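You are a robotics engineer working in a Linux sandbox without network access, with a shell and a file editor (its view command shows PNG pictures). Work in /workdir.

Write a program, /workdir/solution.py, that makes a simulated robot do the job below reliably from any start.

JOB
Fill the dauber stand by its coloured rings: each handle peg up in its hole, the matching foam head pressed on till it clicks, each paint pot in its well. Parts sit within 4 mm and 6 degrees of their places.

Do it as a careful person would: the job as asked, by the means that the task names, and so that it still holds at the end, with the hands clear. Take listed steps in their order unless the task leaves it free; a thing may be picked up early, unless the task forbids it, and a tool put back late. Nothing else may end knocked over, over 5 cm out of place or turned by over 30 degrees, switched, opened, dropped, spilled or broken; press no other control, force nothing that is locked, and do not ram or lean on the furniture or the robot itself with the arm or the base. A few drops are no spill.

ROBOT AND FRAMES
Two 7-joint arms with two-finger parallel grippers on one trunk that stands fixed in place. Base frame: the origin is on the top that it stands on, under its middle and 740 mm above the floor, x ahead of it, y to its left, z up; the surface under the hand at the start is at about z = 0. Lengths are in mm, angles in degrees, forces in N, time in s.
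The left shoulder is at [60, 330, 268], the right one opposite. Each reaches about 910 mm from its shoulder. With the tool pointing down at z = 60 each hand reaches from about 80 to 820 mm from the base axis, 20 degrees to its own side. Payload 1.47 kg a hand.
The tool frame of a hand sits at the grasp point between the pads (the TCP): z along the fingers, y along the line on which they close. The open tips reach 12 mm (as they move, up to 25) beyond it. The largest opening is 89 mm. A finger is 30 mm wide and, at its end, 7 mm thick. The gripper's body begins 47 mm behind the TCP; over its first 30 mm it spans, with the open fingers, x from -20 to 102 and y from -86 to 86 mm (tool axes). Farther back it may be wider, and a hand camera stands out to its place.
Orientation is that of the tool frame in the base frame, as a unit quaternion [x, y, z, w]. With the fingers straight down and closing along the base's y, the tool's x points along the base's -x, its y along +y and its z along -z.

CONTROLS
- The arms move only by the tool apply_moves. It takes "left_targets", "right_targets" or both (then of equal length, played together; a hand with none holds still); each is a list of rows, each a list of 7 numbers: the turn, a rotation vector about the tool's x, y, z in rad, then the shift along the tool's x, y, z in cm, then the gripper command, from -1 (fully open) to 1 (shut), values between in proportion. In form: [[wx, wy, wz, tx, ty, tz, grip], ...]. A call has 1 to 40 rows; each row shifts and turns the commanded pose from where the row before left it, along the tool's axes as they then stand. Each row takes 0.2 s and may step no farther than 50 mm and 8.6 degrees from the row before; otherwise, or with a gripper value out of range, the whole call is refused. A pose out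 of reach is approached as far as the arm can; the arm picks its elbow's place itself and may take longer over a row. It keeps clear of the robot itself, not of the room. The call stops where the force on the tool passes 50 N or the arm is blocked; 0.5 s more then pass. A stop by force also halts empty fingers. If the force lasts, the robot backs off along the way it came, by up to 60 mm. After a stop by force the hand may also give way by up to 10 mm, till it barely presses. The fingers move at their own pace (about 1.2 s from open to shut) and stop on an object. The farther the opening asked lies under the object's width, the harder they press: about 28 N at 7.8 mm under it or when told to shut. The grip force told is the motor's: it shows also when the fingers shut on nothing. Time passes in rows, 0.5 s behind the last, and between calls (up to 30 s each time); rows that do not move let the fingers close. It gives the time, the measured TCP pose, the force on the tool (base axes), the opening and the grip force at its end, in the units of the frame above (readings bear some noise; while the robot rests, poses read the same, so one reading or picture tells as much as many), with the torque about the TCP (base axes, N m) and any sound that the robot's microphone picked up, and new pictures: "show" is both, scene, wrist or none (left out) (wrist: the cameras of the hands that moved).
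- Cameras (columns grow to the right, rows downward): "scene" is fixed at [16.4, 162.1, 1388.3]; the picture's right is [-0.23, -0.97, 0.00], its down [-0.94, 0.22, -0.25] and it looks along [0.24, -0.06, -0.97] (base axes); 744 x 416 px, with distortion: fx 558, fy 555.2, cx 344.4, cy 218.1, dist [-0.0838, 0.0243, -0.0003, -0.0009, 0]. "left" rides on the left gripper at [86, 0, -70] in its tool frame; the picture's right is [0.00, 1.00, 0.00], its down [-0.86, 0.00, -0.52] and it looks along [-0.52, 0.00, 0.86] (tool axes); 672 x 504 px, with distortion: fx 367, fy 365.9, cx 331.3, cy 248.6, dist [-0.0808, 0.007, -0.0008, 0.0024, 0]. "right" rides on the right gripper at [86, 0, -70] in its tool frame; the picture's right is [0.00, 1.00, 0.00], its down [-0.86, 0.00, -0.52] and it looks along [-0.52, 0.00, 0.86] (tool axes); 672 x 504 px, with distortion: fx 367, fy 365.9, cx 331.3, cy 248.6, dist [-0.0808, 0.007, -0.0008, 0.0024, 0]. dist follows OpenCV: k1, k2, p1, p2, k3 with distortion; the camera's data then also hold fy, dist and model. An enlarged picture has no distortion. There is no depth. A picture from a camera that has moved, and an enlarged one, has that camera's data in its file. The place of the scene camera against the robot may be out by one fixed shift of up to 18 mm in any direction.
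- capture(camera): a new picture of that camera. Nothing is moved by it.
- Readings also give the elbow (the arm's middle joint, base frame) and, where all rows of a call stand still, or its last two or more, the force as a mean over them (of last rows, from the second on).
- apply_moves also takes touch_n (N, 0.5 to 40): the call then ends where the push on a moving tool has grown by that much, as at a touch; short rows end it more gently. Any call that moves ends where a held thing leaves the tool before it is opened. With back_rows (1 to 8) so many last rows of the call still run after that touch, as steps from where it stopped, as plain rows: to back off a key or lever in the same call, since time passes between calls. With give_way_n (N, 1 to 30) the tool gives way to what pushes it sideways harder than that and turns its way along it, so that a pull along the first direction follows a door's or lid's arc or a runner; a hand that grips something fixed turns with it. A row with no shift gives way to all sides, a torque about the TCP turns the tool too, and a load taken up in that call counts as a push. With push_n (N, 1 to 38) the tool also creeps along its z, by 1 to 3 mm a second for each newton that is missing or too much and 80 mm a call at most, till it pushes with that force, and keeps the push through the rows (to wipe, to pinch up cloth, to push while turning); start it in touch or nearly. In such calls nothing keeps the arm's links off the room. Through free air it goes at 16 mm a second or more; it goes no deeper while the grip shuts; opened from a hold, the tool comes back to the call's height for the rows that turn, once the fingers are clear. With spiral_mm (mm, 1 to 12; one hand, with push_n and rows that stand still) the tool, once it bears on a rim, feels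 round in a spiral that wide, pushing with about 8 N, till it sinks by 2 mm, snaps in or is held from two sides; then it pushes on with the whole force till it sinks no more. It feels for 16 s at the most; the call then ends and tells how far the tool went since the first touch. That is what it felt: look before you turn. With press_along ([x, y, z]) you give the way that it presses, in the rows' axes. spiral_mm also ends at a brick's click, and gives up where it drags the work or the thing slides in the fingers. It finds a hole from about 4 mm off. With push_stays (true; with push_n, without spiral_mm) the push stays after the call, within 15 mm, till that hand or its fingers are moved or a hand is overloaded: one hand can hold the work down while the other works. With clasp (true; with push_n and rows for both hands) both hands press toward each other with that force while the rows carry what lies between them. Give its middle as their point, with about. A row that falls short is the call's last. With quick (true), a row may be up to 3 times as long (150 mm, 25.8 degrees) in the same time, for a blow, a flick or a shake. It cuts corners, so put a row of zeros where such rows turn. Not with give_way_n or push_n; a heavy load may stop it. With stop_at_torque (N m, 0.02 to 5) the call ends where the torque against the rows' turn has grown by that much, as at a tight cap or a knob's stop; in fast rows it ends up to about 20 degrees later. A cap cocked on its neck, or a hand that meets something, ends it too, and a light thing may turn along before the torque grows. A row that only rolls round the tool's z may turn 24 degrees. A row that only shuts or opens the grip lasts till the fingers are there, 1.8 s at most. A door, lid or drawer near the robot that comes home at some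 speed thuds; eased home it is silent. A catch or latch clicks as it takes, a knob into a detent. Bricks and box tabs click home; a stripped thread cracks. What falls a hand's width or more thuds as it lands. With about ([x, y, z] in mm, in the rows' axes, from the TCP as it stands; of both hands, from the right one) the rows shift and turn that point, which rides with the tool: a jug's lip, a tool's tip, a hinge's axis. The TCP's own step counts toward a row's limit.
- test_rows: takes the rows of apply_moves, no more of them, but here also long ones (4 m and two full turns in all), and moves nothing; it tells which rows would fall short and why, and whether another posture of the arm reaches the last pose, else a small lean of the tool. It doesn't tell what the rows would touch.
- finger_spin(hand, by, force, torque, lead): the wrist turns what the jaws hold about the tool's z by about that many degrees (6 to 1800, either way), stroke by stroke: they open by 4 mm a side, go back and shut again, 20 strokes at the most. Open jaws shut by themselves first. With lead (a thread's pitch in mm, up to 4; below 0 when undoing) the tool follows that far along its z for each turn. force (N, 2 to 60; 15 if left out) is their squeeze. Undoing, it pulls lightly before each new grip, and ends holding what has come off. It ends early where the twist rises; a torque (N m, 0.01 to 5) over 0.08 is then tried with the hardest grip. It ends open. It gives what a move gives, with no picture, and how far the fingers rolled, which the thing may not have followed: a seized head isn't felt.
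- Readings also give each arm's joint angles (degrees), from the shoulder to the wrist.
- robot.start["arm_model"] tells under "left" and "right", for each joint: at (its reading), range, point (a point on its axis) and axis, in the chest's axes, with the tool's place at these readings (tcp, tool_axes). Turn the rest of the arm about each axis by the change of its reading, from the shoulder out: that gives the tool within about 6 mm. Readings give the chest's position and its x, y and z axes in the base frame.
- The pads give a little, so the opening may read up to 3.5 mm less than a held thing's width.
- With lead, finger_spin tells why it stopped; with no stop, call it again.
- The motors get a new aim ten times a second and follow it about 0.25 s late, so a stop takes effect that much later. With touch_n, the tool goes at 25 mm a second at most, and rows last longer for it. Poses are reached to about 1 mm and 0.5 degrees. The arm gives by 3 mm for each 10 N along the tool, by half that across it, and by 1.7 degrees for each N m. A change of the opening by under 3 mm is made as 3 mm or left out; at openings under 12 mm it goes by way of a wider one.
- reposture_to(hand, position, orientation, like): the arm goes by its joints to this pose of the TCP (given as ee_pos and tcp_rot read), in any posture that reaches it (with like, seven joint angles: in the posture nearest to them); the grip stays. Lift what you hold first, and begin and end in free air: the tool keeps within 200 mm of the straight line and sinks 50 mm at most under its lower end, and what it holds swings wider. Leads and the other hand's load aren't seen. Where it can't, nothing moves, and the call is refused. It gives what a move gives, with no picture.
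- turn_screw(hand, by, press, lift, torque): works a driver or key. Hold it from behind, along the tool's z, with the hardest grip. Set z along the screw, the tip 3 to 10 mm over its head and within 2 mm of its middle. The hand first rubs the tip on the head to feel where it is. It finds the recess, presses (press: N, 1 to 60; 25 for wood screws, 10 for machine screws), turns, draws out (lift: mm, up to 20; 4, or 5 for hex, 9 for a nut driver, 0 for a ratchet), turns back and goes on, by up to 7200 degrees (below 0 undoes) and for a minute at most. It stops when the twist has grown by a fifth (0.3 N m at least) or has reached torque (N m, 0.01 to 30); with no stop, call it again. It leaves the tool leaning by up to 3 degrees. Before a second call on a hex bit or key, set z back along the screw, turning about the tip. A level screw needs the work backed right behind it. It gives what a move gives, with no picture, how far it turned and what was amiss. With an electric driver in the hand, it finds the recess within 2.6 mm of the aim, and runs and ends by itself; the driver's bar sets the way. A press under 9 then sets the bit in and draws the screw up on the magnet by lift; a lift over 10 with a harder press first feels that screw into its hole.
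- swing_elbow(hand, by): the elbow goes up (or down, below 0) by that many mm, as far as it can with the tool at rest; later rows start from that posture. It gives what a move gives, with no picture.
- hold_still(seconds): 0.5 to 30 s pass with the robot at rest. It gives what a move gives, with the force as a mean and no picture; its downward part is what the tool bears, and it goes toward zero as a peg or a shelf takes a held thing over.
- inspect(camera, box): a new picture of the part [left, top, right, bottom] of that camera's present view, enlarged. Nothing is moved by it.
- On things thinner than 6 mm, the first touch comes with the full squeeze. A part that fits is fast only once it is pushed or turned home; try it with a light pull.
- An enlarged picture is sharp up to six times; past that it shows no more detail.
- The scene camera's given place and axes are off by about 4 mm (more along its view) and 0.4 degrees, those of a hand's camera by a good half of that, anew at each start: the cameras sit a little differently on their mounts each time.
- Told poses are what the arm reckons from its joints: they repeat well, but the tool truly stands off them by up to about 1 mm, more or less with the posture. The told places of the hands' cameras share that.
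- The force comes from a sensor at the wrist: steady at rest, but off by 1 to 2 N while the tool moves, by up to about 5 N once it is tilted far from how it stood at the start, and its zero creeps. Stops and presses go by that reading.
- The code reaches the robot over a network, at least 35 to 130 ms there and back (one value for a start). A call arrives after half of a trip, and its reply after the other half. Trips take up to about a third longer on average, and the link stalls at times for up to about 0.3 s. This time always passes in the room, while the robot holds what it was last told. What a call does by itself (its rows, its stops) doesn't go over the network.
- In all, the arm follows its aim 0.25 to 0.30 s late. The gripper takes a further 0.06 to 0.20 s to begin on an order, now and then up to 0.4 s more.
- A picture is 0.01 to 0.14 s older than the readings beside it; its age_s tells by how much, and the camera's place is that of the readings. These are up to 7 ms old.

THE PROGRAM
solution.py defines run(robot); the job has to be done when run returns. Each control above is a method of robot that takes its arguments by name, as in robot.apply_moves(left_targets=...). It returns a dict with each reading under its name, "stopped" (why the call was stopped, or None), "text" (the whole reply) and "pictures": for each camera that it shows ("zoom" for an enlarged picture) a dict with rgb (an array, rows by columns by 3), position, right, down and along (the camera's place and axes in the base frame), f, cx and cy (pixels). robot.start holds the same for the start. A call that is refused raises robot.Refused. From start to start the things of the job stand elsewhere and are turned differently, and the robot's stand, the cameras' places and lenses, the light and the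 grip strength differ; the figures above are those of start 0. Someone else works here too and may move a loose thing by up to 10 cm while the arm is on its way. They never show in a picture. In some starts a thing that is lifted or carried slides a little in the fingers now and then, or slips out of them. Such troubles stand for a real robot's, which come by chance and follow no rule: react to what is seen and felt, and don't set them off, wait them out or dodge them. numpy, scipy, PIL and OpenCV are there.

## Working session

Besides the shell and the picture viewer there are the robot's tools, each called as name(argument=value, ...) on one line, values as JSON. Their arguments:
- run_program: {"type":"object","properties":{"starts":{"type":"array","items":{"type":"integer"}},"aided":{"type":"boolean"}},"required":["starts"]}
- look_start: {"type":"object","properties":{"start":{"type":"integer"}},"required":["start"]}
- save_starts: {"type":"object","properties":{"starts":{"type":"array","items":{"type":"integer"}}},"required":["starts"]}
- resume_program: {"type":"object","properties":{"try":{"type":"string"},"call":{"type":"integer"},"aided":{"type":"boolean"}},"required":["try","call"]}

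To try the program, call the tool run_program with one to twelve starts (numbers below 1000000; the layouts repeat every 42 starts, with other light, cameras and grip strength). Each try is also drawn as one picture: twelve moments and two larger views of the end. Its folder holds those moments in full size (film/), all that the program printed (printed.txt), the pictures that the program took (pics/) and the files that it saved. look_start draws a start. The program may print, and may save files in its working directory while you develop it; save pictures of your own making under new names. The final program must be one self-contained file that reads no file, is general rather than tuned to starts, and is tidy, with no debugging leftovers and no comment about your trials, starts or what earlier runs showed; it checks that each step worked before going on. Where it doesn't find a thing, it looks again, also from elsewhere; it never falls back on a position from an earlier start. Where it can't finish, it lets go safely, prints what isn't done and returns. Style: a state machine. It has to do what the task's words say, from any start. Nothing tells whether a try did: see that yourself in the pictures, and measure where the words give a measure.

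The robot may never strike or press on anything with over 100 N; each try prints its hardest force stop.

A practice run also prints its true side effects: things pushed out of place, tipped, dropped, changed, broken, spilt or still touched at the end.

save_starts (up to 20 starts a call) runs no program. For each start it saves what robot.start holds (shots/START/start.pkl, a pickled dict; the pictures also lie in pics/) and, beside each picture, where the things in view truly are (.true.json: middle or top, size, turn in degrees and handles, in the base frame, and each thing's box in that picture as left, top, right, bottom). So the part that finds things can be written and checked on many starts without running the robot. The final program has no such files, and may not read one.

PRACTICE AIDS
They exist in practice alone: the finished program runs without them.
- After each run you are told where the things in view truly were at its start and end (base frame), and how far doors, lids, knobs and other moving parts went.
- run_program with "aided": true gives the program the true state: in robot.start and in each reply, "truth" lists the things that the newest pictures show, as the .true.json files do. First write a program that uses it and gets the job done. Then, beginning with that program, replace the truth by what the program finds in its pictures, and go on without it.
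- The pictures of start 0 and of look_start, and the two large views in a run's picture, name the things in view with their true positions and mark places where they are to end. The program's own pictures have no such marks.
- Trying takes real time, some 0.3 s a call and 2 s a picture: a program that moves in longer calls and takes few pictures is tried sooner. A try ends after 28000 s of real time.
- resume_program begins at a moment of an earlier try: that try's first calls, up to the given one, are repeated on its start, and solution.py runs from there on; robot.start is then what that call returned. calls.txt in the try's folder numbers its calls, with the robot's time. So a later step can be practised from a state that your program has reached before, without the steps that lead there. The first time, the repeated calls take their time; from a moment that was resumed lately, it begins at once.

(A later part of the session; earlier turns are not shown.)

```bash
cd /workdir && cat src/p1_sight.py src/p2_room.py
```

```text
# ---------------------------------------------------------------------------------------- pictures and shapes

MATERIALS = COLOURS + ("black", "wood", "brown", "any", "painted")
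WHITE, PINK, PURPLE, RED, GREEN, BLACK, WOOD, BROWN, ANY, PAINTED = range(len(MATERIALS))
OWN, BACKGROUND = -1, -2            # in a profile: the part's own colour; beside an outline: whatever lies behind

# Profiles from the foot up: (height, radius, material of the band that starts there).
PROFILES = {
    "pot": [(0, 0, OWN), (0.01, 15.8, OWN), (1.2, 16.9, OWN), (12, 17.1, WHITE), (30.3, 17, ANY), (33.1, 16.9, BLACK),
            (44.3, 16.9, BLACK), (45, 16, BLACK), (45.01, 11.6, OWN), (45.02, 0, OWN)],
    "head": [(0.02, 0, ANY), (0.01, 4, WHITE), (0, 16.6, WHITE), (12, 16.6, WHITE), (12.01, 15, OWN), (15.9, 19.7, OWN),
             (21, 20.3, OWN), (30.1, 20.3, OWN), (34.4, 18.2, OWN), (39.1, 14.5, OWN), (41.9, 9.3, OWN), (42.5, 0, OWN)],
    "handle": [(0, 0, OWN), (0.01, 5.9, OWN), (80, 5.9, WOOD), (80.01, 10, WOOD), (86, 10, WOOD), (86.01, 4, WOOD),
               (96, 3.8, WOOD), (96.01, 0, WOOD)],
}
PROFILES["handle in socket"] = [(0, 0, BROWN), (0.01, 15.8, BROWN), (23.8, 15.9, BROWN), (23.81, 5.9, OWN),
                                *PROFILES["handle"][2:]]

Edges = namedtuple("Edges", "points across inner outer")    # `across` points from the inner side to the outer
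Outline = namedtuple("Outline", "edges patches materials")  # patches are spots well inside, of these materials


def ramp(x, zero, one):
    return np.clip((x - zero) / (one - zero), 0.0, 1.0)


def select(table, keep):
    return type(table)(*(column[keep] for column in table))


class Solid:
    """A solid of revolution about its z axis, made of conical bands."""
    SPACING = 2.6

    def __init__(self, profile, colour):
        self.heights, self.radii, materials = np.array(profile, float).T
        self.materials = np.append(np.where(materials == OWN, colour, materials)[:-1].astype(int), BACKGROUND)
        self.slopes = np.diff(self.radii) / np.diff(self.heights)
        self.length, self.radius = self.heights.max(), self.radii.max()
        self.middle = self.length / 2 * UP
        rims = [(circle(int(2 * math.pi * r / self.SPACING)), h, r) for h, r in zip(self.heights, self.radii) if r > 1]
        self.rim_points = np.vstack([ring * r + h * UP for ring, h, r in rims])
        self.rim_tangents = np.vstack([np.cross(UP, ring) for ring, _, _ in rims])
        counts = np.ceil(np.hypot(np.diff(self.heights), np.diff(self.radii)) / self.SPACING).astype(int)
        counts[np.abs(self.slopes) > 20] = 0
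        self.side_bands = np.repeat(np.arange(len(counts)), counts)
        self.side_heights = np.concatenate([h + (np.arange(n) + 0.5) / max(n, 1) * rise
                                            for h, rise, n in zip(self.heights, np.diff(self.heights), counts)])

    def radius_at(self, height):
        """The radius that each band's cone has at a height."""
        return self.radii[:-1] + self.slopes * (height - self.heights[:-1])

    def rest_height(self, axis):
        """How high the middle lies above the floor when the solid rests with its axis so."""
        return np.max(self.radii * math.hypot(axis[0], axis[1]) - (self.heights - self.middle[2]) * axis[2])

    def cast(self, eye, targets):
        """The material that the eye sees toward each target, and how far behind the target it lies."""
        rays = unit(targets - eye)
        rho, lift = self.radius_at(eye[2]), rays[:, 2:] * self.slopes
        a = 1.0 - rays[:, 2:] ** 2 - lift ** 2
        b = rays[:, :2] @ eye[:2, None] - lift * rho
        with np.errstate(invalid="ignore", divide="ignore"):
            root = np.sqrt(b * b - a * (eye[:2] @ eye[:2] - rho ** 2))
            depths = np.stack([(-b - root) / a, (-b + root) / a])
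            heights = eye[2] + depths * rays[:, 2:]
            on_band = (heights - self.heights[:-1]) * (heights - self.heights[1:]) <= 0
        depths = np.where(on_band, depths, 1e6).min(axis=0)
        nearest = depths.min(axis=1)
        bands = np.where(nearest < 1e6, depths.argmin(axis=1), -1)
        return self.materials[bands], nearest - np.linalg.norm(targets - eye, axis=1)

    def outline(self, eye, margin):
        """The edges that an eye sees, with the materials that lie a margin to either side of them."""
        bands, heights = self.side_bands, self.side_heights
        cosine = self.radius_at(eye[2])[bands] / max(math.hypot(eye[0], eye[1]), 1e-6)
        bands, heights, cosine = (np.tile(x[np.abs(cosine) < 1], 2) for x in (bands, heights, cosine))
        angles = math.atan2(eye[1], eye[0]) + np.arccos(cosine) * np.repeat([1, -1], len(bands) // 2)
        radial = np.column_stack([np.cos(angles), np.sin(angles), np.zeros(len(angles))])
        radii = self.radii[bands] + self.slopes[bands] * (heights - self.heights[bands])
        points = np.vstack([self.rim_points, radial * radii[:, None] + heights[:, None] * UP])
        tangents = np.vstack([self.rim_tangents, radial * self.slopes[bands, None] + UP])
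        across = unit(np.cross(tangents, points - eye))
        (one, one_depth), (two, two_depth) = (self.cast(eye, points + side * across) for side in (-0.02, 0.02))
        keep = (one != two) & (np.minimum(one_depth, two_depth) > -2.5)
        points, across = points[keep], across[keep] * np.where(one[keep] == BACKGROUND, -1.0, 1.0)[:, None]
        inner, outer = (self.cast(eye, points + side * across)[0] for side in (-margin, margin))
        edges = select(Edges(points, across, inner, outer), (inner != outer) & (inner != BACKGROUND))
        spine = np.outer(np.clip(edges.points[::2, 2], self.radius, self.length - self.radius), UP)
        patches = 0.45 * edges.points[::2] + 0.55 * spine
        materials = self.cast(eye, patches)[0]
        return Outline(edges, patches[materials >= 0], materials[materials >= 0])

    @staticmethod
    def along(edges, sight):
        return np.cross(edges.across, sight)


class Flat:
    """Edges that lie level and look the same from everywhere."""

    def __init__(self, points, across, inner, outer, inset):
        inner, outer = (np.broadcast_to(material, len(points)) for material in (inner, outer))
        self.whole = Outline(Edges(points, across, inner, outer), (points - inset * across)[::3], inner[::3])
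        self.middle = points.mean(axis=0)

    def outline(self, eye, margin):
        return self.whole

    @staticmethod
    def along(edges, sight):
        return np.cross(edges.across, UP)


def ring_shape(colours):
    """The outer edges of the stand's coloured rings, in the stand's frame."""
    rings = [(circle(int(1.6 * rim)), rim, np.array([x, y, z]), colour)
             for y, colour in zip(SLOT_Y, colours) for x, z, rim in RINGS]
    return Flat(np.vstack([centre + rim * ring for ring, rim, centre, _ in rings]), np.vstack([r[0] for r in rings]),
                np.concatenate([[colour] * len(ring) for ring, _, _, colour in rings]), WOOD, 2.6)


def board_shape():
    """The edges of the board's top, in the board's frame."""
    points, across = [], []
    for axis in (0, 1):
        for side in (-1.0, 1.0):
            for position in np.arange(15.0 - BOARD_HALF[1 - axis], BOARD_HALF[1 - axis], 20.0):
                points.append([*np.roll([side * BOARD_HALF[axis], position], axis), BOARD_TOP])
                across.append([*np.roll([side, 0.0], axis), 0.0])
    return Flat(np.array(points), np.array(across), WOOD, ANY, 8.0)


def paint_and_wood(red, blue):
    """Log colour ratios, split into the share that light from the wood leaves as it is and the share that it adds to."""
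    return 0.87 * red + 0.49 * blue, 0.49 * red - 0.87 * blue


class Camera:
    """What is known of a hand's camera: where it sits on the tool and how it renders white."""
    TILT = 31.0

    def __init__(self):
        self.told_mount = Pose(np.array([86.0, 0.0, -70.0]), turn([0.0, -math.radians(self.TILT), 0.0]) @ about_z(90.0))
        self.mount = self.told_mount
        self.cast = np.array([0.06, -0.10])


class Picture:
    """A hand camera's picture, with the tool's pose and what each pixel's colour looks like."""
    SIDE = 2.5                      # pixels from an edge at which the colours beside it are read

    def __init__(self, data, camera, tcp, opening):
        self.camera = camera
        self.tool = Pose(tcp, np.column_stack([data["right"], data["down"], data["along"]]) @ camera.told_mount.R.T)
        self.focal, self.centre = np.array([data["f"], data["fy"]]), np.array([data["cx"], data["cy"]])
        self.distortion = np.array(data["dist"], float)
        self.rgb = cv2.GaussianBlur(data["rgb"].astype(np.float32), (0, 0), 0.7)
        self.size = np.array(self.rgb.shape[1::-1])
        self.free = np.zeros(self.rgb.shape[:2], bool)
        self.free[4:-4, 4:-4] = True
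        self.cover_fingers(opening)
        self.classify()

    # -- geometry

    @property
    def pose(self):
        mount = self.camera.mount
        return Pose(placed(self.tool, mount.p), self.tool.R @ mount.R)

    def project(self, points):
        pose = self.pose
        local = (points - pose.p) @ pose.R
        x, y = np.moveaxis(np.clip(local[..., :2] / np.maximum(local[..., 2:], 1.0), -1.6, 1.6), -1, 0)
        k1, k2, p1, p2, _ = self.distortion
        r2 = x * x + y * y
        gain = 1.0 + r2 * (k1 + k2 * r2)
        return np.stack([x * gain + 2 * p1 * x * y + p2 * (r2 + 2 * x * x),
                         y * gain + 2 * p2 * x * y + p1 * (r2 + 2 * y * y)], axis=-1) * self.focal + self.centre

    def at_height(self, pixels, z):
        """The points at a height that some pixels show."""
        plain = (np.asarray(pixels, float).reshape(-1, 1, 2) - self.centre) / self.focal
        plain = cv2.undistortPoints(plain, np.eye(3), self.distortion)[:, 0]
        pose = self.pose
        rays = np.column_stack([plain, np.ones(len(plain))]) @ pose.R.T
        return pose.p + rays * ((z - pose.p[2]) / np.minimum(rays[:, 2], -0.05))[:, None]

    def mm_per_pixel(self, point):
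        return np.linalg.norm(point - self.pose.p) / self.focal[0]

    def cover(self, points):
        """Leave out the pixels behind a convex body."""
        hull, mask = cv2.convexHull(self.project(points).astype(np.int32)), np.zeros(self.free.shape, np.uint8)
        cv2.fillConvexPoly(mask, hull, 1)
        self.free &= cv2.polylines(mask, [hull], True, 1, 9) == 0

    def cover_fingers(self, opening):
        tip, half = fingertip(opening), opening / 2
        for side in (-1, 1):
            for sections in (((0, 1, 7), (-13, 1, 11), (-38, 1, 16)),
                             ((-28, 6, 15), (-38, 5, 24), (-50, 5, 28), (-62, 12, 40))):
                corners = [(x, side * (half + y), tip + z) for z, *ys in sections for y in ys for x in (-15, 15)]
                self.cover(placed(self.tool, np.array(corners)))

    def lookup(self, table, pixels, *more):
        columns, rows = np.moveaxis(np.clip(np.rint(pixels), 0, self.size - 1).astype(int), -1, 0)
        return table[(rows, columns, *more)]

    # -- colour

    def classify(self):
        logs = np.log(self.rgb + 4.0)
        self.cast = self.camera.cast
        self.chroma = logs[..., ::2] - logs[..., 1:2] - self.cast.astype(np.float32)
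        light = logs.mean(axis=2)
        light -= np.percentile(light[self.free], 65)
        red, blue = self.chroma[..., 0], self.chroma[..., 1]
        paint, woodiness = paint_and_wood(red, blue)
        woodiness += 0.17 * np.minimum(light, 0.0)
        hue = np.degrees(np.arctan2(blue + 0.12, red - 0.05))

        def hues(low, high):
            return ramp(hue, low - 4.0, low + 4.0) * ramp(hue, high + 4.0, high - 4.0)

        plain, dull = ramp(np.abs(paint), 0.25, 0.13), ramp(np.abs(paint), 0.42, 0.27)
        self.likeness = np.stack([
            plain * ramp(woodiness, 0.22, 0.12) * ramp(light, -1.1, -0.7),
            ramp(paint, 0.17, 0.3) * hues(19.0, 47.0),
            ramp(paint, 0.12, 0.25) * hues(47.0, 110.0),
            ramp(paint, 0.2, 0.35) * hues(-30.0, 21.0),
            ramp(paint, -0.12, -0.25),
            dull * ramp(light, -0.35, -0.6),
            plain * ramp(woodiness, 0.08, 0.16),
            dull * ramp(light, -0.2, -0.45) * ramp(woodiness, -0.15, -0.03),
            np.ones_like(light)], axis=2).astype(np.float32)

    def looks_like(self, material, pixels):
        return self.lookup(self.likeness, pixels, np.minimum(material, ANY))

    def colours_at(self, pixels):
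        flat = pixels.reshape(len(pixels), -1, 2).astype(np.float32)
        return cv2.remap(self.rgb, flat, None, cv2.INTER_LINEAR,
                         borderMode=cv2.BORDER_REPLICATE).reshape(*pixels.shape[:-1], 3)

    def side_agreement(self, pixels, normals, inner, outer):
        """How well the colours on both sides of some edge pixels suit the materials expected there."""
        inside, outside = pixels - self.SIDE * normals, pixels + self.SIDE * normals
        stands_out = np.where((inner > WHITE) & (inner < BLACK), 1.0, 0.0)
        beyond = np.where(outer == BACKGROUND, 1.0 - stands_out * self.looks_like(inner, outside),
                          self.looks_like(outer, outside))
        return (0.1 + 0.9 * self.looks_like(inner, inside)) * (0.2 + 0.8 * beyond)


def contrast(one, two):
    """From 0 for two like colours to 1 for a plain edge."""
    step = np.linalg.norm(one - two, axis=-1) / (np.linalg.norm(one + two, axis=-1) / 2 + 30.0)
    return step ** 2 / (step ** 2 + 0.05 ** 2)


class Sighting:
    """A shape at a pose, as one picture would show it; `hidden` tells which points other things cover."""

    def __init__(self, picture, shape, pose, hidden=None):
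        self.picture, self.pose = picture, pose
        scale = picture.mm_per_pixel(placed(pose, shape.middle))
        eye = np.linalg.solve(pose.R, picture.pose.p - pose.p)
        edges, patches, materials = shape.outline(eye, Picture.SIDE * scale)
        points = placed(pose, np.vstack([edges.points, patches]))
        pixels = picture.project(points)
        seen = picture.lookup(picture.free, pixels)
        if hidden is not None and seen.any():
            seen[seen] = ~hidden(points[seen], picture.pose.p)
        on_edges, on_patches = seen[:len(edges.points)], seen[len(edges.points):]
        self.share = on_edges.mean() if len(on_edges) else 0.0
        self.edges, self.pixels = select(edges, on_edges), pixels[:len(on_edges)][on_edges]
        self.patches, self.materials = pixels[len(on_edges):][on_patches], materials[on_patches]
        along = shape.along(self.edges, unit(self.edges.points - eye))
        ahead = picture.project(placed(pose, self.edges.points + 0.1 * along)) - self.pixels
        aside = picture.project(placed(pose, self.edges.points + 0.1 * self.edges.across)) - self.pixels
        self.normals = unit(ahead[:, ::-1] * [1.0, -1.0])
        self.normals *= np.sign((self.normals * aside).sum(axis=1))[:, None]
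< truncated lines 286-313 >
...ore) * (here > after)
        quality *= self.picture.side_agreement(pixels[:, 3:-3], self.normals[:, None],
                                               self.edges.inner[:, None], self.edges.outer[:, None])
        rank = quality * np.sqrt(np.sqrt(here)) / (1.0 + (offsets[3:-3] / reach) ** 2)
        best = np.arange(len(rank)), rank.argmax(axis=1)
        bend = np.minimum(before[best] + after[best] - 2 * here[best], -1e-6)
        offset = offsets[3:-3][best[1]] + np.clip(0.25 * (before[best] - after[best]) / bend, -0.25, 0.25)
        self.found, self.quality = self.pixels + offset[:, None] * self.normals, quality[best]
        return self

    def misses(self, pose):
        """Pixels by which the edges of the shape at a pose miss those found."""
        return ((self.picture.project(placed(pose, self.edges.points)) - self.found) * self.normals).sum(axis=1)

    def score(self):
        """From 0 to 1: how much of the outline the picture bears out."""
        if not self.is_usable():
            return 0.0
        closeness = np.exp(-0.5 * (self.match(2.5).misses(self.pose) / 1.3) ** 2)
        return float((self.quality * closeness).mean() * np.sqrt(self.patch_agreement(np.zeros((1, 2)))[0]))


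def fit(shape, pictures, pose_of, start, prior, reaches, hidden=None):
    """The parameters at which a shape's edges lie best on those in the pictures.

    pose_of maps parameters to a pose; prior maps them to misses in units of their spread.
    """
    x = np.array(start, float)
    for reach in reaches:
        pose = pose_of(x)
        sightings = [Sighting(picture, shape, pose, hidden) for picture in pictures]
        sightings = [sighting.match(reach) for sighting in sightings if sighting.is_usable()]
        if not sightings:
            break
        weights = np.sqrt(np.concatenate([sighting.quality for sighting in sightings]))
        tolerance = max(0.6, reach / 4)

        def residuals(x):
            pose = pose_of(x)
            misses = np.concatenate([sighting.misses(pose) for sighting in sightings])
            softened = np.sign(misses) * tolerance * np.sqrt(np.log1p((misses / tolerance) ** 2))
            return np.concatenate([weights * softened, prior(x)])

        x = least_squares(residuals, x, method="lm", xtol=1e-3, ftol=1e-3, max_nfev=12 * (len(x) + 1)).x
    return x

# ---------------------------------------------------------------------------------------- arms and room

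class Arm:
    """Kinematics of one arm.  Joint vectors come in batches, (n, 7), in radians."""

    def __init__(self, model, chest):
        self.at = np.radians(model["at"])
        self.limits = np.radians(model["range"])
        self.points = np.array(model["point"]) + chest
        self.axes = unit(model["axis"])
        self.tcp = np.array(model["tcp"]) + chest
        self.tool = Rotation.from_matrix(np.transpose(model["tool_axes"])).as_matrix()
        self.skews = np.cross(np.eye(3), self.axes[:, None, :])
        self.shoulder = self.points[0]
        self.sense = np.sign(self.axes[0, 2])

    def forward(self, q):
        """Points on the joints' axes, the axes, and the tool's pose."""
        angles = (q - self.at)[:, :, None, None]
        turns = np.eye(3) + np.sin(angles) * self.skews + (1 - np.cos(angles)) * (self.skews @ self.skews)
        R, t = np.broadcast_to(np.eye(3), (len(q), 3, 3)), np.zeros((len(q), 3))
        points, axes = np.empty((len(q), 7, 3)), np.empty((len(q), 7, 3))
        for i in range(7):
            points[:, i], axes[:, i] = R @ self.points[i] + t, R @ self.axes[i]
            R = R @ turns[:, i]
            t = points[:, i] - R @ self.points[i]
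        return points, axes, Pose(R @ self.tcp + t, R @ self.tool)

    def linearise(self, q, goal):
        points, axes, tool = self.forward(q)
        jacobian = np.concatenate([np.cross(axes, tool.p[:, None] - points) / 300.0, axes], axis=2)
        error = np.concatenate([(goal.p - tool.p) / 300.0, rotvec_of(goal.R @ tool.R.transpose(0, 2, 1))], axis=1)
        return jacobian.transpose(0, 2, 1), error

    def approach(self, q, goal, rounds):
        """Least joint motion toward the goal, as the arm itself does it; also the error left."""
        for _ in range(rounds):
            jacobian, error = self.linearise(q, goal)
            back = jacobian.transpose(0, 2, 1)
            step = (back @ np.linalg.solve(jacobian @ back + 1e-5 * np.eye(6), error[:, :, None]))[:, :, 0]
            q = q + step / np.maximum(1.0, np.abs(step).max(axis=1, keepdims=True) / 0.5)
        return q, np.linalg.norm(error, axis=1)

    def follow(self, q, path):
        """The postures along a path of poses, or None where the arm could not follow it smoothly."""
        postures = [q]
        for p, R in zip(*path):
            q, error = self.approach(q[None], Pose(p, R), 2)
            q = q[0]
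            if error[0] > 0.03 or self.slack(q) < 2.0 or np.abs(q - postures[-1]).max() > 0.6:
                return None
            postures.append(q)
        return np.array(postures[1:])

    def postures_for(self, goals):
        """Postures with the elbow in different places for each goal: (index of the goal, posture)."""
        swivels = np.radians([-80, -55, -30, 0, 30, 55, 80])
        index = np.repeat(np.arange(len(goals.p)), len(swivels))
        goal = Pose(goals.p[index], goals.R[index])
        swivel = np.tile(swivels, len(goals.p))
        wrist = goal.p - 247.0 * goal.R[:, :, 2] - self.shoulder
        reach = np.hypot(wrist[:, 0], wrist[:, 1])
        q = np.tile(np.radians([0.0, 0.0, 0.0, 0.0, 0.0, 60.0, 0.0]), (len(index), 1))
        q[:, 0], q[:, 2] = self.sense * np.arctan2(wrist[:, 1], wrist[:, 0]) + swivel, -swivel
        q[:, 1] = np.radians(np.interp(reach, [150, 400, 700], [-55, -10, 50]))
        q[:, 3] = np.radians(np.interp(reach, [150, 400, 700], [165, 135, 50]))
        _, axes, tool = self.forward(q)
        side, wanted = tool.R[:, :, 1], goal.R[:, :, 1]
        q[:, 6] = np.arctan2((np.cross(side, wanted) * axes[:, 6]).sum(axis=1), (side * wanted).sum(axis=1))
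        q, error = self.approach(q, goal, 10)
        q[:, ::2] = np.radians(wrapped(np.degrees(q[:, ::2])))
        good = (error < 1e-3) & (self.slack(q) > 4.0)
        return index[good], q[good]

    def slack(self, q):
        """Degrees to the nearest joint limit."""
        return np.degrees(np.minimum(q - self.limits[:, 0], self.limits[:, 1] - q).min(axis=-1))

    def awkwardness(self, q):
        """Grows near joint limits and singular postures, and as the elbow drops to a side."""
        points, _, tool = self.forward(q)
        ease = np.linalg.svd(self.linearise(q, tool)[0], compute_uv=False)[:, -1]
        return (np.maximum(0.0, 14.0 - self.slack(q)) + 150.0 * np.maximum(0.0, 0.2 - ease)
                + 0.05 * np.maximum(0.0, 520.0 - points[:, 3, 2]))

    def balls(self, q):
        """Balls that wrap the links from the upper arm to the wrist: centres (n, k, 3), radii (k,)."""
        points, axes, tool = self.forward(q)
        shoulder, upper, elbow, wrist, flange = (points[:, i] for i in (0, 2, 3, 4, 6))
        crook = wrist + axes[:, 4] * ((elbow - wrist) * axes[:, 4]).sum(axis=1, keepdims=True)
        knuckle = flange - 97.0 * tool.R[:, :, 2]
        centres = [shoulder + share * (upper - shoulder) for share in (0.35, 0.7)] + [elbow]
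        centres += [crook + share * (wrist - crook) for share in (0.1, 0.35, 0.6, 0.8, 1.0)]
        centres += [knuckle, (knuckle + flange) / 2]
        return np.stack(centres, axis=1), np.array([70.0, 70, 85, 65, 60, 62, 70, 68, 55, 50]), tool


def fingertip(opening):
    """How far the fingertips reach beyond the TCP; they swing on 55 mm links."""
    return math.sqrt(55.0 ** 2 - (opening / 2 - 9.0) ** 2) - 30.0


def hand_balls(opening):
    """The hand as balls (x, y, z, radius) in the tool frame; the thin fingers are a cloud of points."""
    tip, half = fingertip(opening), opening / 2
    balls = [(92, 0, -80, 22), (60, 0, -103, 13), (-47, 0, -89, 19), (-47, 0, -108, 19),
             (0, 0, -130, 42), (0, 0, -165, 45)]
    for side in (-1, 1):
        for back, thickness in ((0, 7), (12, 11), (25, 14), (38, 20)):
            balls += [(x, side * (half + y), tip - back, 0) for x in (-15, 0, 15) for y in (0, thickness)]
        balls += [(0, side * (half + 21), tip - 60, 15), (0, side * max(half + 28, 45), tip - 82, 15),
                  (0, side * 22, -72, 26), (0, side * 25, -100, 32)]
    return np.array(balls, float)


def gap_to_box(points, low, high):
    outside = np.maximum(np.asarray(low) - points, points - np.asarray(high))
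    return np.linalg.norm(np.maximum(outside, 0.0), axis=-1) + np.minimum(outside.max(axis=-1), 0.0)


def gap_to_pillars(points, pillars):
    """Distance to the nearest of some upright cylinders (x, y, radius, bottom, top)."""
    x, y, radius, bottom, top = np.transpose(pillars)
    out = np.hypot(points[..., 0, None] - x, points[..., 1, None] - y) - radius
    over = np.maximum(points[..., 2, None] - top, bottom - points[..., 2, None])
    gaps = np.hypot(np.maximum(out, 0.0), np.maximum(over, 0.0)) + np.minimum(np.maximum(out, over), 0.0)
    return gaps.min(axis=-1)


def gap_to_rod(points, a, b):
    a, b = np.asarray(a, float), np.asarray(b, float)
    share = np.clip((points - a) @ (b - a) / ((b - a) @ (b - a)), 0.0, 1.0)
    return np.linalg.norm(points - a - share[..., None] * (b - a), axis=-1)


class Room:
    """Everything that the hands and arms have to keep clear of."""
    WALL_BEYOND_BOARD = 150.0       # the room's walls run this close past the board's left and far edges
    SILL_DEPTH, SILL_Z, SILL_END = 50.0, (240.0, 295.0), 130.0

    def __init__(self, shoulders, leftmost):
        self.shoulders = shoulders
        self.leftmost = leftmost        # how far left the robot reached at the start
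        self.stand = self.board = None
        self.parts = {}
        self.sockets = []

    def move_stand(self, place):
        """Note the stand's place; what has been put into it goes along."""
        for part in self.parts.values():
            if part.placed:
                part.put(joined(place.pose, relative(self.stand.pose, part.pose)))
        self.stand = place

    def floor_at(self, point):
        on_stand = self.stand.to_local(point)
        if np.all(np.abs(on_stand[:2]) < STAND_HALF):
            return HOLE_TOP if on_stand[0] > STAND_STEP else WELL_TOP
        return BOARD_TOP if self.on_board_by(point) > 0 else 0.0

    def on_board_by(self, point):
        """How far inside the board's outline a point lies; below 0 outside."""
        return float((BOARD_HALF - np.abs(self.board.to_local(point)[:2])).min())

    def wall_limits(self):
        if self.board is None:
            return 720.0, self.leftmost + 5.0
        return self.board.xy + BOARD_HALF + self.WALL_BEYOND_BOARD

    def work_area(self):
        """The ranges of x and y in which a part may lie."""
        x, y = self.board.xy
        return (-70.0, x + BOARD_HALF[0] + 110.0), (y - BOARD_HALF[1] - 190.0, y + BOARD_HALF[1] + 135.0)

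    def pillars(self, skip):
        """The upright cylinders that the parts and the empty sockets take up."""
        pillars = [(*xy, SOCKET_RADIUS, -50.0, SOCKET_TOP) for xy in self.sockets]
        pillars += [pillar for part in self.parts.values() if part not in skip for pillar in part.pillars]
        return np.reshape(pillars, (-1, 5))

    def free_spots(self, skip):
        """Spots on the board, and the level distance from each to the nearest thing."""
        xs, ys = (np.arange(35.0 - half, half - 34.0, 35.0) for half in BOARD_HALF)
        spots = self.board.to_base(level_grid(xs, ys, BOARD_TOP).reshape(-1, 3))
        gaps = gap_to_box(self.stand.to_local(spots)[:, :2], -STAND_HALF, STAND_HALF)
        for x, y, radius, _, _ in self.pillars(skip):
            gaps = np.minimum(gaps, np.hypot(spots[:, 0] - x, spots[:, 1] - y) - radius)
        return spots, gaps

    def gap_to_things(self, points, skip=()):
        """Distance to the table and what is on it.  Before the survey, all below 160 mm counts as taken."""
        if self.board is None:
            return points[..., 2] - 160.0
        low = points[..., 2] < 260.0
        gaps = np.where(low, points[..., 2], points[..., 2] - 150.0)
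        near = points[low]
        if len(near):
            on_stand = self.stand.to_local(near)
            found = [gaps[low], gap_to_box(self.board.to_local(near), [*-BOARD_HALF, -50.0], [*BOARD_HALF, BOARD_TOP]),
                     gap_to_box(on_stand, [*-STAND_HALF, -50.0], [*STAND_HALF, WELL_TOP]),
                     gap_to_box(on_stand, [STAND_STEP, -STAND_HALF[1], -50.0], [*STAND_HALF, HOLE_TOP])]
            pillars = self.pillars(skip)
            close = gap_to_box(pillars[:, :2], near[:, :2].min(axis=0), near[:, :2].max(axis=0)) < 130.0
            if close.any():
                found.append(gap_to_pillars(near, pillars[close]))
            gaps[low] = np.min(found, axis=0)
        return gaps

    def hides(self, points, eye, skip=()):
        """Which points the eye cannot see for the things in front of them."""
        steps = np.concatenate([np.arange(2.0, 20.0, 3.0), np.arange(20.0, 170.0, 8.0)])
        rays = points[:, None] + steps[:, None] * unit(eye - points)[:, None]
        return (self.gap_to_things(rays, skip).min(axis=1) < -0.5) | (self.gap_to_robot(rays[:, 7::3]).min(axis=1) < 0.0)

    def gap_to_walls(self, points):
        far, left = self.wall_limits()
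        sill = gap_to_box(points, [-900.0, left - self.SILL_DEPTH, self.SILL_Z[0]],
                          [self.SILL_END, left + 100.0, self.SILL_Z[1]])
        return np.minimum(np.minimum(far - points[..., 0], left - points[..., 1]), sill)

    def gap_to_trunk(self, points):
        """Distance to the mast between the arms."""
        return np.min([gap_to_pillars(points, [(0.0, 0.0, 50.0, -50.0, 60.0)]),
                       gap_to_box(points, [-100.0, -28.0, 50.0], [70.0, 28.0, 125.0]),
                       gap_to_rod(points, [-7.0, 0.0, 135.0], [-165.0, 0.0, 740.0]) - 20.0], axis=0)

    def gap_to_pedestal(self, points, hand):
        x, y = self.shoulders[hand][:2]
        return gap_to_pillars(points, [(x, y, 64.0, -50.0, 15.0), (x, y, 48.0, -50.0, 170.0),
                                       (x, y, 85.0, 170.0, 320.0)])

    def gap_to_robot(self, points):
        return np.min([self.gap_to_trunk(points), *(self.gap_to_pedestal(points, hand) for hand in HANDS)], axis=0)

    def hand_clearance(self, poses, balls, skip=()):
        """For each tool pose, the least room around the hand."""
        points = poses.p[:, None] + balls[:, :3] @ poses.R.transpose(0, 2, 1)
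        gaps = self.gap_to_things(points, skip) - balls[:, 3]
        stout = balls[:, 3] > 0
        gaps[:, stout] -= 3.0
        fixed = np.minimum(self.gap_to_robot(points) - 4.0, self.gap_to_walls(points))
        return np.minimum(gaps, fixed - balls[:, 3]).min(axis=1)
```

```bash
cd /workdir && cat src/p3_eyes.py
```

```text
# ---------------------------------------------------------------------------------------- finding things

# How each kind can come to rest: (profile, tilt of its axis, directions of the tilt to try).  The usual way is first.
RESTS = {"pot": [("pot", 0, 1), ("pot", 90, 16), ("pot", 180, 1)],
         "head": [("head", 0, 1), ("head", 88, 16), ("head", 167, 6)],
         "handle": [("handle in socket", 0, 1), ("handle", 87, 40)]}
EDGE_TILT = 18.0                    # of a part that stands half on the board

Find = namedtuple("Find", "score pose profile")
NOTHING = Find(0.0, None, None)
Seed = namedtuple("Seed", "pixel height rests")     # a pixel that may show the point at this height on a part's axis


class Part:
    def __init__(self, kind, colour):
        self.kind, self.colour, self.name = kind, colour, f"{MATERIALS[colour]} {kind}"
        self.shapes = {profile: Solid(PROFILES[profile], colour) for profile, _, _ in RESTS[kind]}
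        self.solid = self.shapes[kind]
        self.pose, self.profile, self.pillars = None, kind, []
        self.score = 0.0            # of the sighting that gave the pose; 0 while the pose is only a guess
        self.views = []             # pictures that showed it at this pose
        self.placed = False
        self.clicked = False        # of a head: it was heard to snap onto its peg

    @property
    def middle(self):
        return placed(self.pose, self.solid.middle)

    @property
    def axis(self):
        return self.pose.R[:, 2]

    @property
    def tilt(self):
        return angle_between(self.axis, UP)

    @property
    def sure(self):
        """Whether one picture showed it plainly, or several agree."""
        return self.score >= (Eyes.SURE if len(self.views) < 2 else Eyes.AGREED)

    def balls(self):
        """Balls along the axis that wrap the part: (height, radius)."""
        if self.kind == "handle":
            return np.array([(h, 7.0) for h in range(5, 80, 10)] + [(82.0, 11.0), (92.0, 6.0)])
        return np.array([(14.0, 21.5), (self.solid.length - 15.0, 22.0)])

    def put(self, pose):
        """Note where the part is, and the upright cylinders that it takes up."""
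        self.pose = pose
        if self.tilt > 8.0:
            spots = ((placed(pose, h * UP), r) for h, r in self.balls())
            self.pillars = [(x, y, r, z - r, z + r) for (x, y, z), r in spots]
            return
        bands = [(0, self.solid.length, self.solid.radius)]
        if self.kind == "handle":
            bands = [(0, 79, 6.5), (79, COLLAR_TOP, 10.5), (COLLAR_TOP, self.solid.length, 4.5)]
        if self.profile == "handle in socket":
            bands.append((0, SOCKET_TOP - BOARD_TOP, SOCKET_RADIUS))
        self.pillars = [(*placed(pose, (low + high) / 2 * UP)[:2], r, pose.p[2] + low, pose.p[2] + high)
                        for low, high, r in bands]

    def adopt(self, find, views):
        self.score, self.profile, self.views = find.score, find.profile, views
        self.put(find.pose)

    def lose(self):
        self.score, self.views, self.placed = 0.0, [], False


def moved(pose, pivot, x):
    """A pose shifted by x[:3] and tipped by x[3:5] degrees about a point of its own."""
    R = pose.R @ turn(np.radians([x[3], x[4], 0.0]))
    return Pose(placed(pose, pivot) + x[:3] - R @ pivot, R)


def blobs(picture, material, areas):
    """The middle pixels of those patches of a material whose area in mm2 lies in a range."""
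    mask = ((picture.likeness[..., material] > 0.5) & picture.free).astype(np.uint8)
    _, _, stats, centres = cv2.connectedComponentsWithStats(cv2.morphologyEx(mask, cv2.MORPH_OPEN, np.ones((2, 2))))
    sight = picture.at_height(np.nan_to_num(centres), 30.0) - picture.pose.p
    sizes = stats[:, cv2.CC_STAT_AREA] * ((sight @ picture.pose.R[:, 2]) / picture.focal[0]) ** 2
    return centres[1:][(sizes[1:] > areas[0]) & (sizes[1:] < areas[1])]


def pale_balls(picture, points, radius):
    """The pixels of those points around which the picture best shows the outline of a pale ball."""
    pixels = picture.project(points)
    points = points[picture.lookup(picture.free, pixels) & (picture.looks_like(WHITE, pixels) > 0.3)]
    if not len(points):
        return []
    sight = unit(points - picture.pose.p)
    one = unit(np.cross(sight, picture.pose.R[:, 0]))
    rim = np.einsum("kj,jnc->nkc", circle(16)[:, :2], np.stack([one, np.cross(sight, one)]))
    width = max(2.5, 1.5 * picture.mm_per_pixel(points.mean(axis=0)))
    inside, outside = (picture.project(points[:, None] + (radius + side) * rim) for side in (-width, width))
    fitting = contrast(picture.lookup(picture.rgb, inside), picture.lookup(picture.rgb, outside))
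    scores = (fitting * picture.looks_like(WHITE, inside) * picture.lookup(picture.free, outside)).mean(axis=1)
    spots = []
    while len(spots) < 8 and scores.max() > 0.3:
        spots.append(points[scores.argmax()])
        scores[np.linalg.norm(points - spots[-1], axis=1) < 1.5 * radius] = 0.0
    return picture.project(np.reshape(spots, (-1, 3)))


def ring_evidence(picture, xs, ys, z, rim):
    """For each point of a grid and each colour, how well the picture shows a ring around it."""
    pixels, step = picture.project(level_grid(xs, ys, z)), xs[1] - xs[0]
    plan = picture.lookup(picture.likeness, pixels)
    distance = step * np.hypot(*np.mgrid[-12:13, -12:13])
    on, off = (np.maximum(0.0, 1.0 - np.abs(distance - radius) / step) for radius in (rim - 3.0, rim + 3.5))
    wood = cv2.filter2D(plan[..., WOOD], -1, off / off.sum())
    rings = np.stack([cv2.filter2D(plan[..., colour], -1, on / on.sum()) for colour in range(len(COLOURS))])
    return (wood * rings - 0.25) * picture.lookup(picture.free, pixels)


class Eyes:
    # Scores: taken as it is from one view, or from several; worth a closer look; not there.
    SURE, AGREED, LIKELY, GONE = 0.62, 0.53, 0.45, 0.25

    def __init__(self, room):
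        self.room = room
        self.cameras = {hand: Camera() for hand in HANDS}
        self.blanks = {kind: Part(kind, PAINTED) for kind in KINDS}
        self.ring_colours = [ANY] * len(SLOT_Y)
        self.phantoms = []          # where a part was thought to be, and wasn't

    def hidden(self, *skip):
        return lambda points, eye: self.room.hides(points, eye, skip)

    # -- the stand and the board

    @staticmethod
    def fit_place(shape, pictures, place, reaches, hidden=None, spread=(30.0, 30.0, 10.0)):
        def place_of(x):
            return Place(place.xy + x[:2], place.yaw + x[2])

        x = fit(shape, pictures, lambda x: place_of(x).pose, np.zeros(3), lambda x: x / spread, reaches, hidden)
        return place_of(x)

    def find_stand(self, pictures):
        """Look for the two rows of rings anywhere in some pictures; True if they are there."""
        step, best, place = 3.0, 0.0, None
        xs, ys = np.arange(-50.0, 750.0, step), np.arange(-650.0, 650.0, step)
        maps = [sum(ring_evidence(picture, xs, ys, z, rim) for picture in pictures) for _, z, rim in RINGS]
        rings = [([x, y, 0.0], evidence.max(axis=0) if colour == ANY else evidence[colour])
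                 for y, colour in zip(SLOT_Y, self.ring_colours) for (x, _, _), evidence in zip(RINGS, maps)]
        for yaw in np.arange(-180.0, 180.0, 2.0):
            total = sum(np.roll(evidence, -np.rint(about_z(yaw) @ centre / step).astype(int)[:2], (0, 1))
                        for centre, evidence in rings)
            if total.max() > best:
                i, j = np.unravel_index(total.argmax(), total.shape)
                best, place = total.max(), Place(np.array([xs[i], ys[j]]), yaw)
        if best < 1.5:
            return False
        self.room.move_stand(self.fit_place(ring_shape(self.ring_colours), pictures, place, (5, 2.5)))
        return True

    def track_stand(self, picture):
        """Follow a small move of the stand; False if the picture doesn't show it about where it was."""
        shape, hidden = ring_shape(self.ring_colours), self.hidden()
        place = self.fit_place(shape, [picture], self.room.stand, (8, 4, 2), hidden, (5.0, 5.0, 0.3))
        if Sighting(picture, shape, place.pose, hidden).score() < self.LIKELY:
            return False
        self.room.move_stand(place)
        return True

    def read_rings(self, pictures):
        """Tell each slot's colour; True if every ring was seen plainly."""
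        votes = np.zeros((len(SLOT_Y), len(COLOURS)))
        for picture in pictures:
            for x, z, rim in RINGS:
                centres = level_grid([x], SLOT_Y, z).reshape(-1, 1, 3)
                on, off = (picture.project(self.room.stand.to_base(centres + (rim + side) * circle(12)))
                           for side in (-3.0, 3.0))
                fitting = picture.lookup(picture.likeness, on)[..., :BLACK] * picture.looks_like(WOOD, off)[..., None]
                votes += ((fitting - 0.25) * picture.lookup(picture.free, on)[..., None]).mean(axis=1)
        slots, colours = linear_sum_assignment(-votes)
        if votes[slots, colours].min() > 0.5:
            self.ring_colours = list(colours)
        return ANY not in self.ring_colours

    def find_board(self, pictures):
        shape, stand = board_shape(), self.room.stand
        line = np.arange(-200.0, 201.0, 8.0)
        middles = stand.to_base(level_grid(line, line, 0.0).reshape(-1, 3))
        edges, R = select(shape.whole.edges, slice(None, None, 2)), about_z(stand.yaw)
        votes = np.zeros(len(middles))
        for picture in pictures:
            inside, outside = (picture.project(middles[:, None] + (edges.points + side * edges.across) @ R.T)
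                               for side in (-7.0, 7.0))
            fitting = picture.looks_like(WOOD, inside) * (1.0 - picture.looks_like(WOOD, outside))
            seen = picture.lookup(picture.free, inside) & picture.lookup(picture.free, outside)
            votes += ((fitting - 0.2) * seen).sum(axis=1)
        self.room.board = self.fit_place(shape, pictures, Place(middles[votes.argmax(), :2], stand.yaw), (8, 4))

    def calibrate(self, camera, pictures):
        """Find how a camera sits on its hand and renders white, from views of the rings; True if they agree."""
        stand, told, shape = self.room.stand, camera.told_mount, ring_shape([ANY] * len(SLOT_Y))

        def place_of(x):
            camera.mount = Pose(told.p + x[3:6], told.R @ turn(np.radians(x[6:9])))
            return Place(stand.xy + x[:2], stand.yaw + x[2])

        place = place_of(fit(shape, pictures, lambda x: place_of(x).pose, np.zeros(9),
                             lambda x: np.append(x[3:6] / 2.0, x[6:] / 0.2), (7, 4, 2, 2), self.hidden()))
        self.room.move_stand(place)
        if not self.read_rings(pictures):
            return False
        white_ring = [HOLE_X, SLOT_Y[self.ring_colours.index(WHITE)], HOLE_TOP] + (HOLE_RING - 4.0) * circle(24)
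        camera.cast = np.median([picture.cast + picture.lookup(picture.chroma, pixel) for picture in pictures
                                 for pixel in picture.project(place.to_base(white_ring))
                                 if picture.lookup(picture.free, pixel)], axis=0)
        for picture in pictures:
            picture.classify()
        shape = ring_shape(self.ring_colours)
        return all(Sighting(picture, shape, place.pose, self.hidden()).score() > self.SURE for picture in pictures)

    # -- loose parts

    def guesses(self, part, spot, rests):
        """The ways in which a part might rest near a spot: (profile, floor, axes)."""
        room = self.room
        for floor in {room.floor_at(near) for near in np.vstack([spot, spot + 14.0 * circle(6)])}:
            for profile, tilt, count in rests:
                yield profile, floor, math.sin(math.radians(tilt)) * circle(count) + math.cos(math.radians(tilt)) * UP
        if len(rests) > 1 and part.kind != "handle" and -28.0 < room.on_board_by(spot) < 8.0:
            outward = min(about_z(room.board.yaw + 90.0 * np.arange(4))[:, :, 0],
                          key=lambda way: room.on_board_by(spot + 10.0 * way))
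            yield part.kind, 0.0, [unit(UP + math.tan(math.radians(EDGE_TILT)) * outward)]

    def search(self, part, pictures, seed, reach=10.0):
        """The resting pose that fits best, within some mm of a seed in the first picture."""
        picture, finds = pictures[0], []
        spot = picture.at_height(seed.pixel, 30.0)[0]
        reach /= picture.mm_per_pixel(spot)

        def resting(shape, floor, axis, pixel):
            z = floor + shape.rest_height(axis) + (seed.height - shape.middle[2]) * axis[2]
            return Pose(picture.at_height(pixel, z)[0] - seed.height * axis, frame_around(axis))

        for profile, floor, axes in self.guesses(part, spot, seed.rests):
            shape, best = part.shapes[profile], NOTHING
            for axis in axes:
                sighting = Sighting(picture, shape, resting(shape, floor, axis, seed.pixel))
                shift, score = sighting.slide(reach, max(2.0, reach / 8)) if sighting.is_usable() else (None, 0.0)
                if score > best.score:
                    best = Find(score, resting(shape, floor, axis, seed.pixel + shift), profile)
            finds.append(best)
        least = max(0.22, 0.6 * max(find.score for find in finds))
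        finds = [self.settle(part, pictures, find) for find in finds if find.score > least]
        return max(finds, key=self.merit, default=NOTHING)

    def merit(self, find):
        """A find's score, weighed by whether the board's edge allows it to stand so."""
        foot, tilt = find.pose.p, angle_between(find.pose.R[:, 2], UP)
        inside = self.room.on_board_by(foot)
        if tilt < 5.0:
            return find.score + (0.03 if (inside > -3.0 if foot[2] > BOARD_TOP / 2 else inside < -13.0) else -0.15)
        return find.score - (0.15 if tilt < 45.0 and not -18.0 < inside < 6.0 else 0.0)

    def settle(self, part, pictures, find):
        """Refine a resting pose; the height and the tilt give only a little."""
        shape, tilt = part.shapes[find.profile], angle_between(find.pose.R[:, 2], UP)
        hidden = self.hidden(part)
        give = 0.3 if tilt < 5.0 else 2.0

        def pose_of(x):
            return moved(find.pose, shape.middle, x)

        def prior(x):
            tipped = x[3:] if tilt < 5.0 or tilt > 175.0 else [angle_between(pose_of(x).R[:, 2], UP) - tilt]
            return np.concatenate([x[:2] / 20.0, [x[2] / (0.5 * give)], np.divide(tipped, give), x[3:] / 30.0])

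        pose = pose_of(fit(shape, pictures, pose_of, np.zeros(5), prior, (5, 3, 2), hidden))
        sightings = [Sighting(picture, shape, pose, hidden) for picture in pictures]
        shares = np.array([sighting.share for sighting in sightings])
        score = np.dot([sighting.score() for sighting in sightings], shares) / max(shares.sum(), 1e-6)
        return Find(float(score * ramp(shares.max(), 0.25, 0.65)), pose, find.profile)

    def colour_of(self, kind, picture, find):
        """The colour that a picture shows on a find's painted faces, or None if it shows too little of them."""
        sighting = Sighting(picture, self.blanks[kind].shapes[find.profile], find.pose)
        pixels = sighting.patches[sighting.materials == PAINTED]
        if len(pixels) < 3:
            return None
        paint, woodiness = paint_and_wood(*np.median(picture.lookup(picture.chroma, pixels), axis=0))
        if kind == "handle":        # an upright shaft is lit by the board
            woodiness -= 0.16 * abs(find.pose.R[2, 2])
        if paint < 0.22:
            return GREEN if paint < -0.2 else WHITE
        return PURPLE if woodiness < -0.18 else PINK if woodiness < 0.18 else RED

    def seeds(self, part, picture):
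        """Where a picture might show a part, by its lid, its socket, its collar or its own colour."""
        rests = RESTS[part.kind]
        if part.kind == "pot":
            seeds = [Seed(pixel, 39.0, rests) for pixel in blobs(picture, BLACK, (120, 1800))]
        elif part.colour == PAINTED:
            seeds = [Seed(pixel, 14.0, rests[:1]) for pixel in blobs(picture, BROWN, (300, 1800))]
        elif part.kind == "handle":
            seeds = [Seed(pixel, 40.0, rests[1:]) for pixel in blobs(picture, part.colour, (300, 1400))]
            seeds += [Seed(pixel, 85.0, rests[1:]) for pixel in blobs(picture, WOOD, (80, 450))]
        elif part.colour == WHITE:
            grid = level_grid(*(np.arange(low, high, 3.0) for low, high in self.room.work_area()), 30.0)
            seeds = [Seed(pixel, 26.0, rests) for pixel in pale_balls(picture, grid.reshape(-1, 3), part.solid.radius)]
        else:
            seeds = [Seed(pixel, 26.0, rests) for pixel in blobs(picture, part.colour, (250, 2200))]
        return (seed for seed in seeds if self.is_vacant(picture, seed.pixel))

    def is_vacant(self, picture, pixel):
        """Whether a pixel looks, not too flatly, into the work area, and at nothing that is known to be there."""
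        room, spot = self.room, picture.at_height(pixel, 25.0)[0]
        low, high = np.transpose(room.work_area())
        if np.any(spot[:2] < low) or np.any(spot[:2] > high) or angle_between(picture.pose.p - spot, UP) > 62.0:
            return False
        if room.gap_to_robot(picture.at_height(pixel, 12.0)[0]) < 3.0:
            return False
        floor = room.floor_at(picture.at_height(pixel, WELL_TOP)[0])
        unsure = [part for part in room.parts.values() if not (part.sure or part.placed)]
        return not room.hides(picture.at_height(pixel, floor + 4.0), picture.pose.p, unsure)[0]

    def is_apart(self, part, find):
        """Whether a find is no piece of the robot, of the stand or of another part that has been seen."""
        room, middle = self.room, placed(find.pose, part.solid.middle)
        weaker = [other for other in room.parts.values() if other is part or other.score < 0.8 * find.score]
        if room.gap_to_robot(middle * [1.0, 1.0, 0.0]) < 10.0 or room.gap_to_things(middle[None], weaker)[0] < 3.0:
            return False
        doubtful = room.floor_at(middle) > BOARD_TOP or any(math.dist(middle, spot) < 20.0 for spot in self.phantoms)
        return find.score >= self.SURE or not doubtful

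    def scan(self, pictures):
        """Look in some pictures, taken one after the other, for the parts that have not been seen for sure."""
        parts = self.room.parts
        strays = [part for part in parts.values() if part.kind == "handle" and part.pose is not None]
        heads = [parts["head", colour] for colour in (GREEN, RED, PURPLE, PINK, WHITE)]
        for sought in (self.blanks["pot"], self.blanks["handle"], *strays, *heads):
            for picture in pictures:
                unsure = [part for part in parts.values() if part.kind == sought.kind and not part.sure
                          and not part.placed and sought.colour in (PAINTED, part.colour)]
                for seed in self.seeds(sought, picture) if unsure else ():
                    if all(part.sure for part in unsure):
                        break
                    find = self.search(sought, [picture], seed)
                    colour = self.colour_of(sought.kind, picture, find) if find.score >= self.LIKELY else None
                    part = parts.get((sought.kind, colour))
                    if part in unsure:
                        views = self.views_of(part, find, picture, pictures)
                        find = self.search(part, views, seed)
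                        if find.score > max(self.LIKELY, part.score) and self.is_apart(part, find):
                            part.adopt(find, views)

    def shows(self, picture, part, find):
        """Whether a picture has a free and near enough view of a find."""
        sighting = Sighting(picture, part.shapes[find.profile], find.pose, self.hidden(part))
        return sighting.share > 0.8 and picture.mm_per_pixel(find.pose.p) < 1.4

    def views_of(self, part, find, first, pictures):
        """The first picture and up to two more that show a find from other sides."""
        views = [first]
        for picture in sorted(pictures, key=lambda picture: picture.mm_per_pixel(find.pose.p)):
            apart = min(angle_between(view.pose.p - find.pose.p, picture.pose.p - find.pose.p) for view in views)
            if len(views) < 3 and apart > 12.0 and self.shows(picture, part, find):
                views.append(picture)
        return views

    def review(self, picture):
        """Give up the loose parts that a new picture plainly doesn't show where they were, and look for them."""
        for part in self.room.parts.values():
            find = Find(part.score, part.pose, part.profile)
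            if part.score and not part.placed and self.shows(picture, part, find):
                if Sighting(picture, part.shapes[part.profile], part.pose, self.hidden(part)).score() < self.LIKELY:
                    if self.settle(part, [picture], find).score < self.GONE:
                        part.lose()
        self.scan([picture])

    def examine(self, part, picture):
        """Measure a part closely, with the earlier views to tell how it rests; True if it is there."""
        seed = Seed(picture.project(part.middle), part.solid.middle[2], RESTS[part.kind])
        find, views = self.search(part, [picture], seed, 14.0), []
        if part.views:
            agreed = self.search(part, [picture, *part.views], seed, 14.0)
            if agreed.score > max(self.LIKELY, find.score - 0.2):
                find, views = self.settle(part, [picture], agreed), part.views
        if find.score < self.LIKELY or self.colour_of(part.kind, picture, find) not in (part.colour, None):
            self.phantoms.append(part.middle)
            part.lose()
            return False
        part.adopt(find, views or [picture])
        return True

    # -- parts in the hand and in the stand

    def home_of(self, part):
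        """The pose in which a part belongs."""
        if part.kind == "head":
            handle = self.room.parts["handle", part.colour]
            if handle.placed:
                return Pose(placed(handle.pose, COLLAR_TOP * UP), np.eye(3))
        x, z = {"handle": (HOLE_X, HOLE_FLOOR), "head": (HOLE_X, HOLE_FLOOR + COLLAR_TOP),
                "pot": (WELL_X, WELL_FLOOR)}[part.kind]
        return Pose(self.room.stand.to_base([x, SLOT_Y[self.ring_colours.index(part.colour)], z]), np.eye(3))

    def at_home(self, part, picture):
        """Fit a part where it belongs; a handle has some play in its hole."""
        home, hidden = self.home_of(part), self.hidden(part)
        spread = (0.4, 0.4, 0.1, 3.0, 3.0) if part.kind == "handle" else (2.0, 2.0, 0.3, 0.5, 0.5)
        pivot = (HOLE_TOP - HOLE_FLOOR) / 2 * UP
        x = fit(part.solid, [picture], lambda x: moved(home, pivot, x), np.zeros(5), lambda x: x / spread,
                (10, 5, 2), hidden)
        sighting = Sighting(picture, part.solid, moved(home, pivot, x), hidden)
        return Find(sighting.score(), sighting.pose, part.kind), sighting.share

    @staticmethod
    def in_hand(part, picture, held, width):
        """Measure a held part in the tool's frame, starting from where it was gripped; foam is squashed to the width."""
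        tool, pivot = picture.tool, part.solid.middle
        squash = np.diag([1.0, min(1.0, width / (2 * part.solid.radius)) if part.kind == "head" else 1.0, 1.0])

        def pose_of(x):
            pose = moved(held, pivot, x)
            return joined(tool, Pose(squash @ pose.p, squash @ pose.R))

        finds = []
        for slid in (0.0, 4.0, 9.0):
            start = np.append(-slid * UP @ tool.R, [0.0, 0.0])
            x = fit(part.solid, [picture], pose_of, start, lambda x: (x - start) / (1.0, 0.7, 3.0, 2.0, 2.0), (9, 4, 2))
            finds.append(Find(Sighting(picture, part.solid, pose_of(x)).score(), moved(held, pivot, x), part.kind))
            if finds[-1].score > Eyes.SURE:
                break
        return max(finds, key=lambda find: find.score)
```

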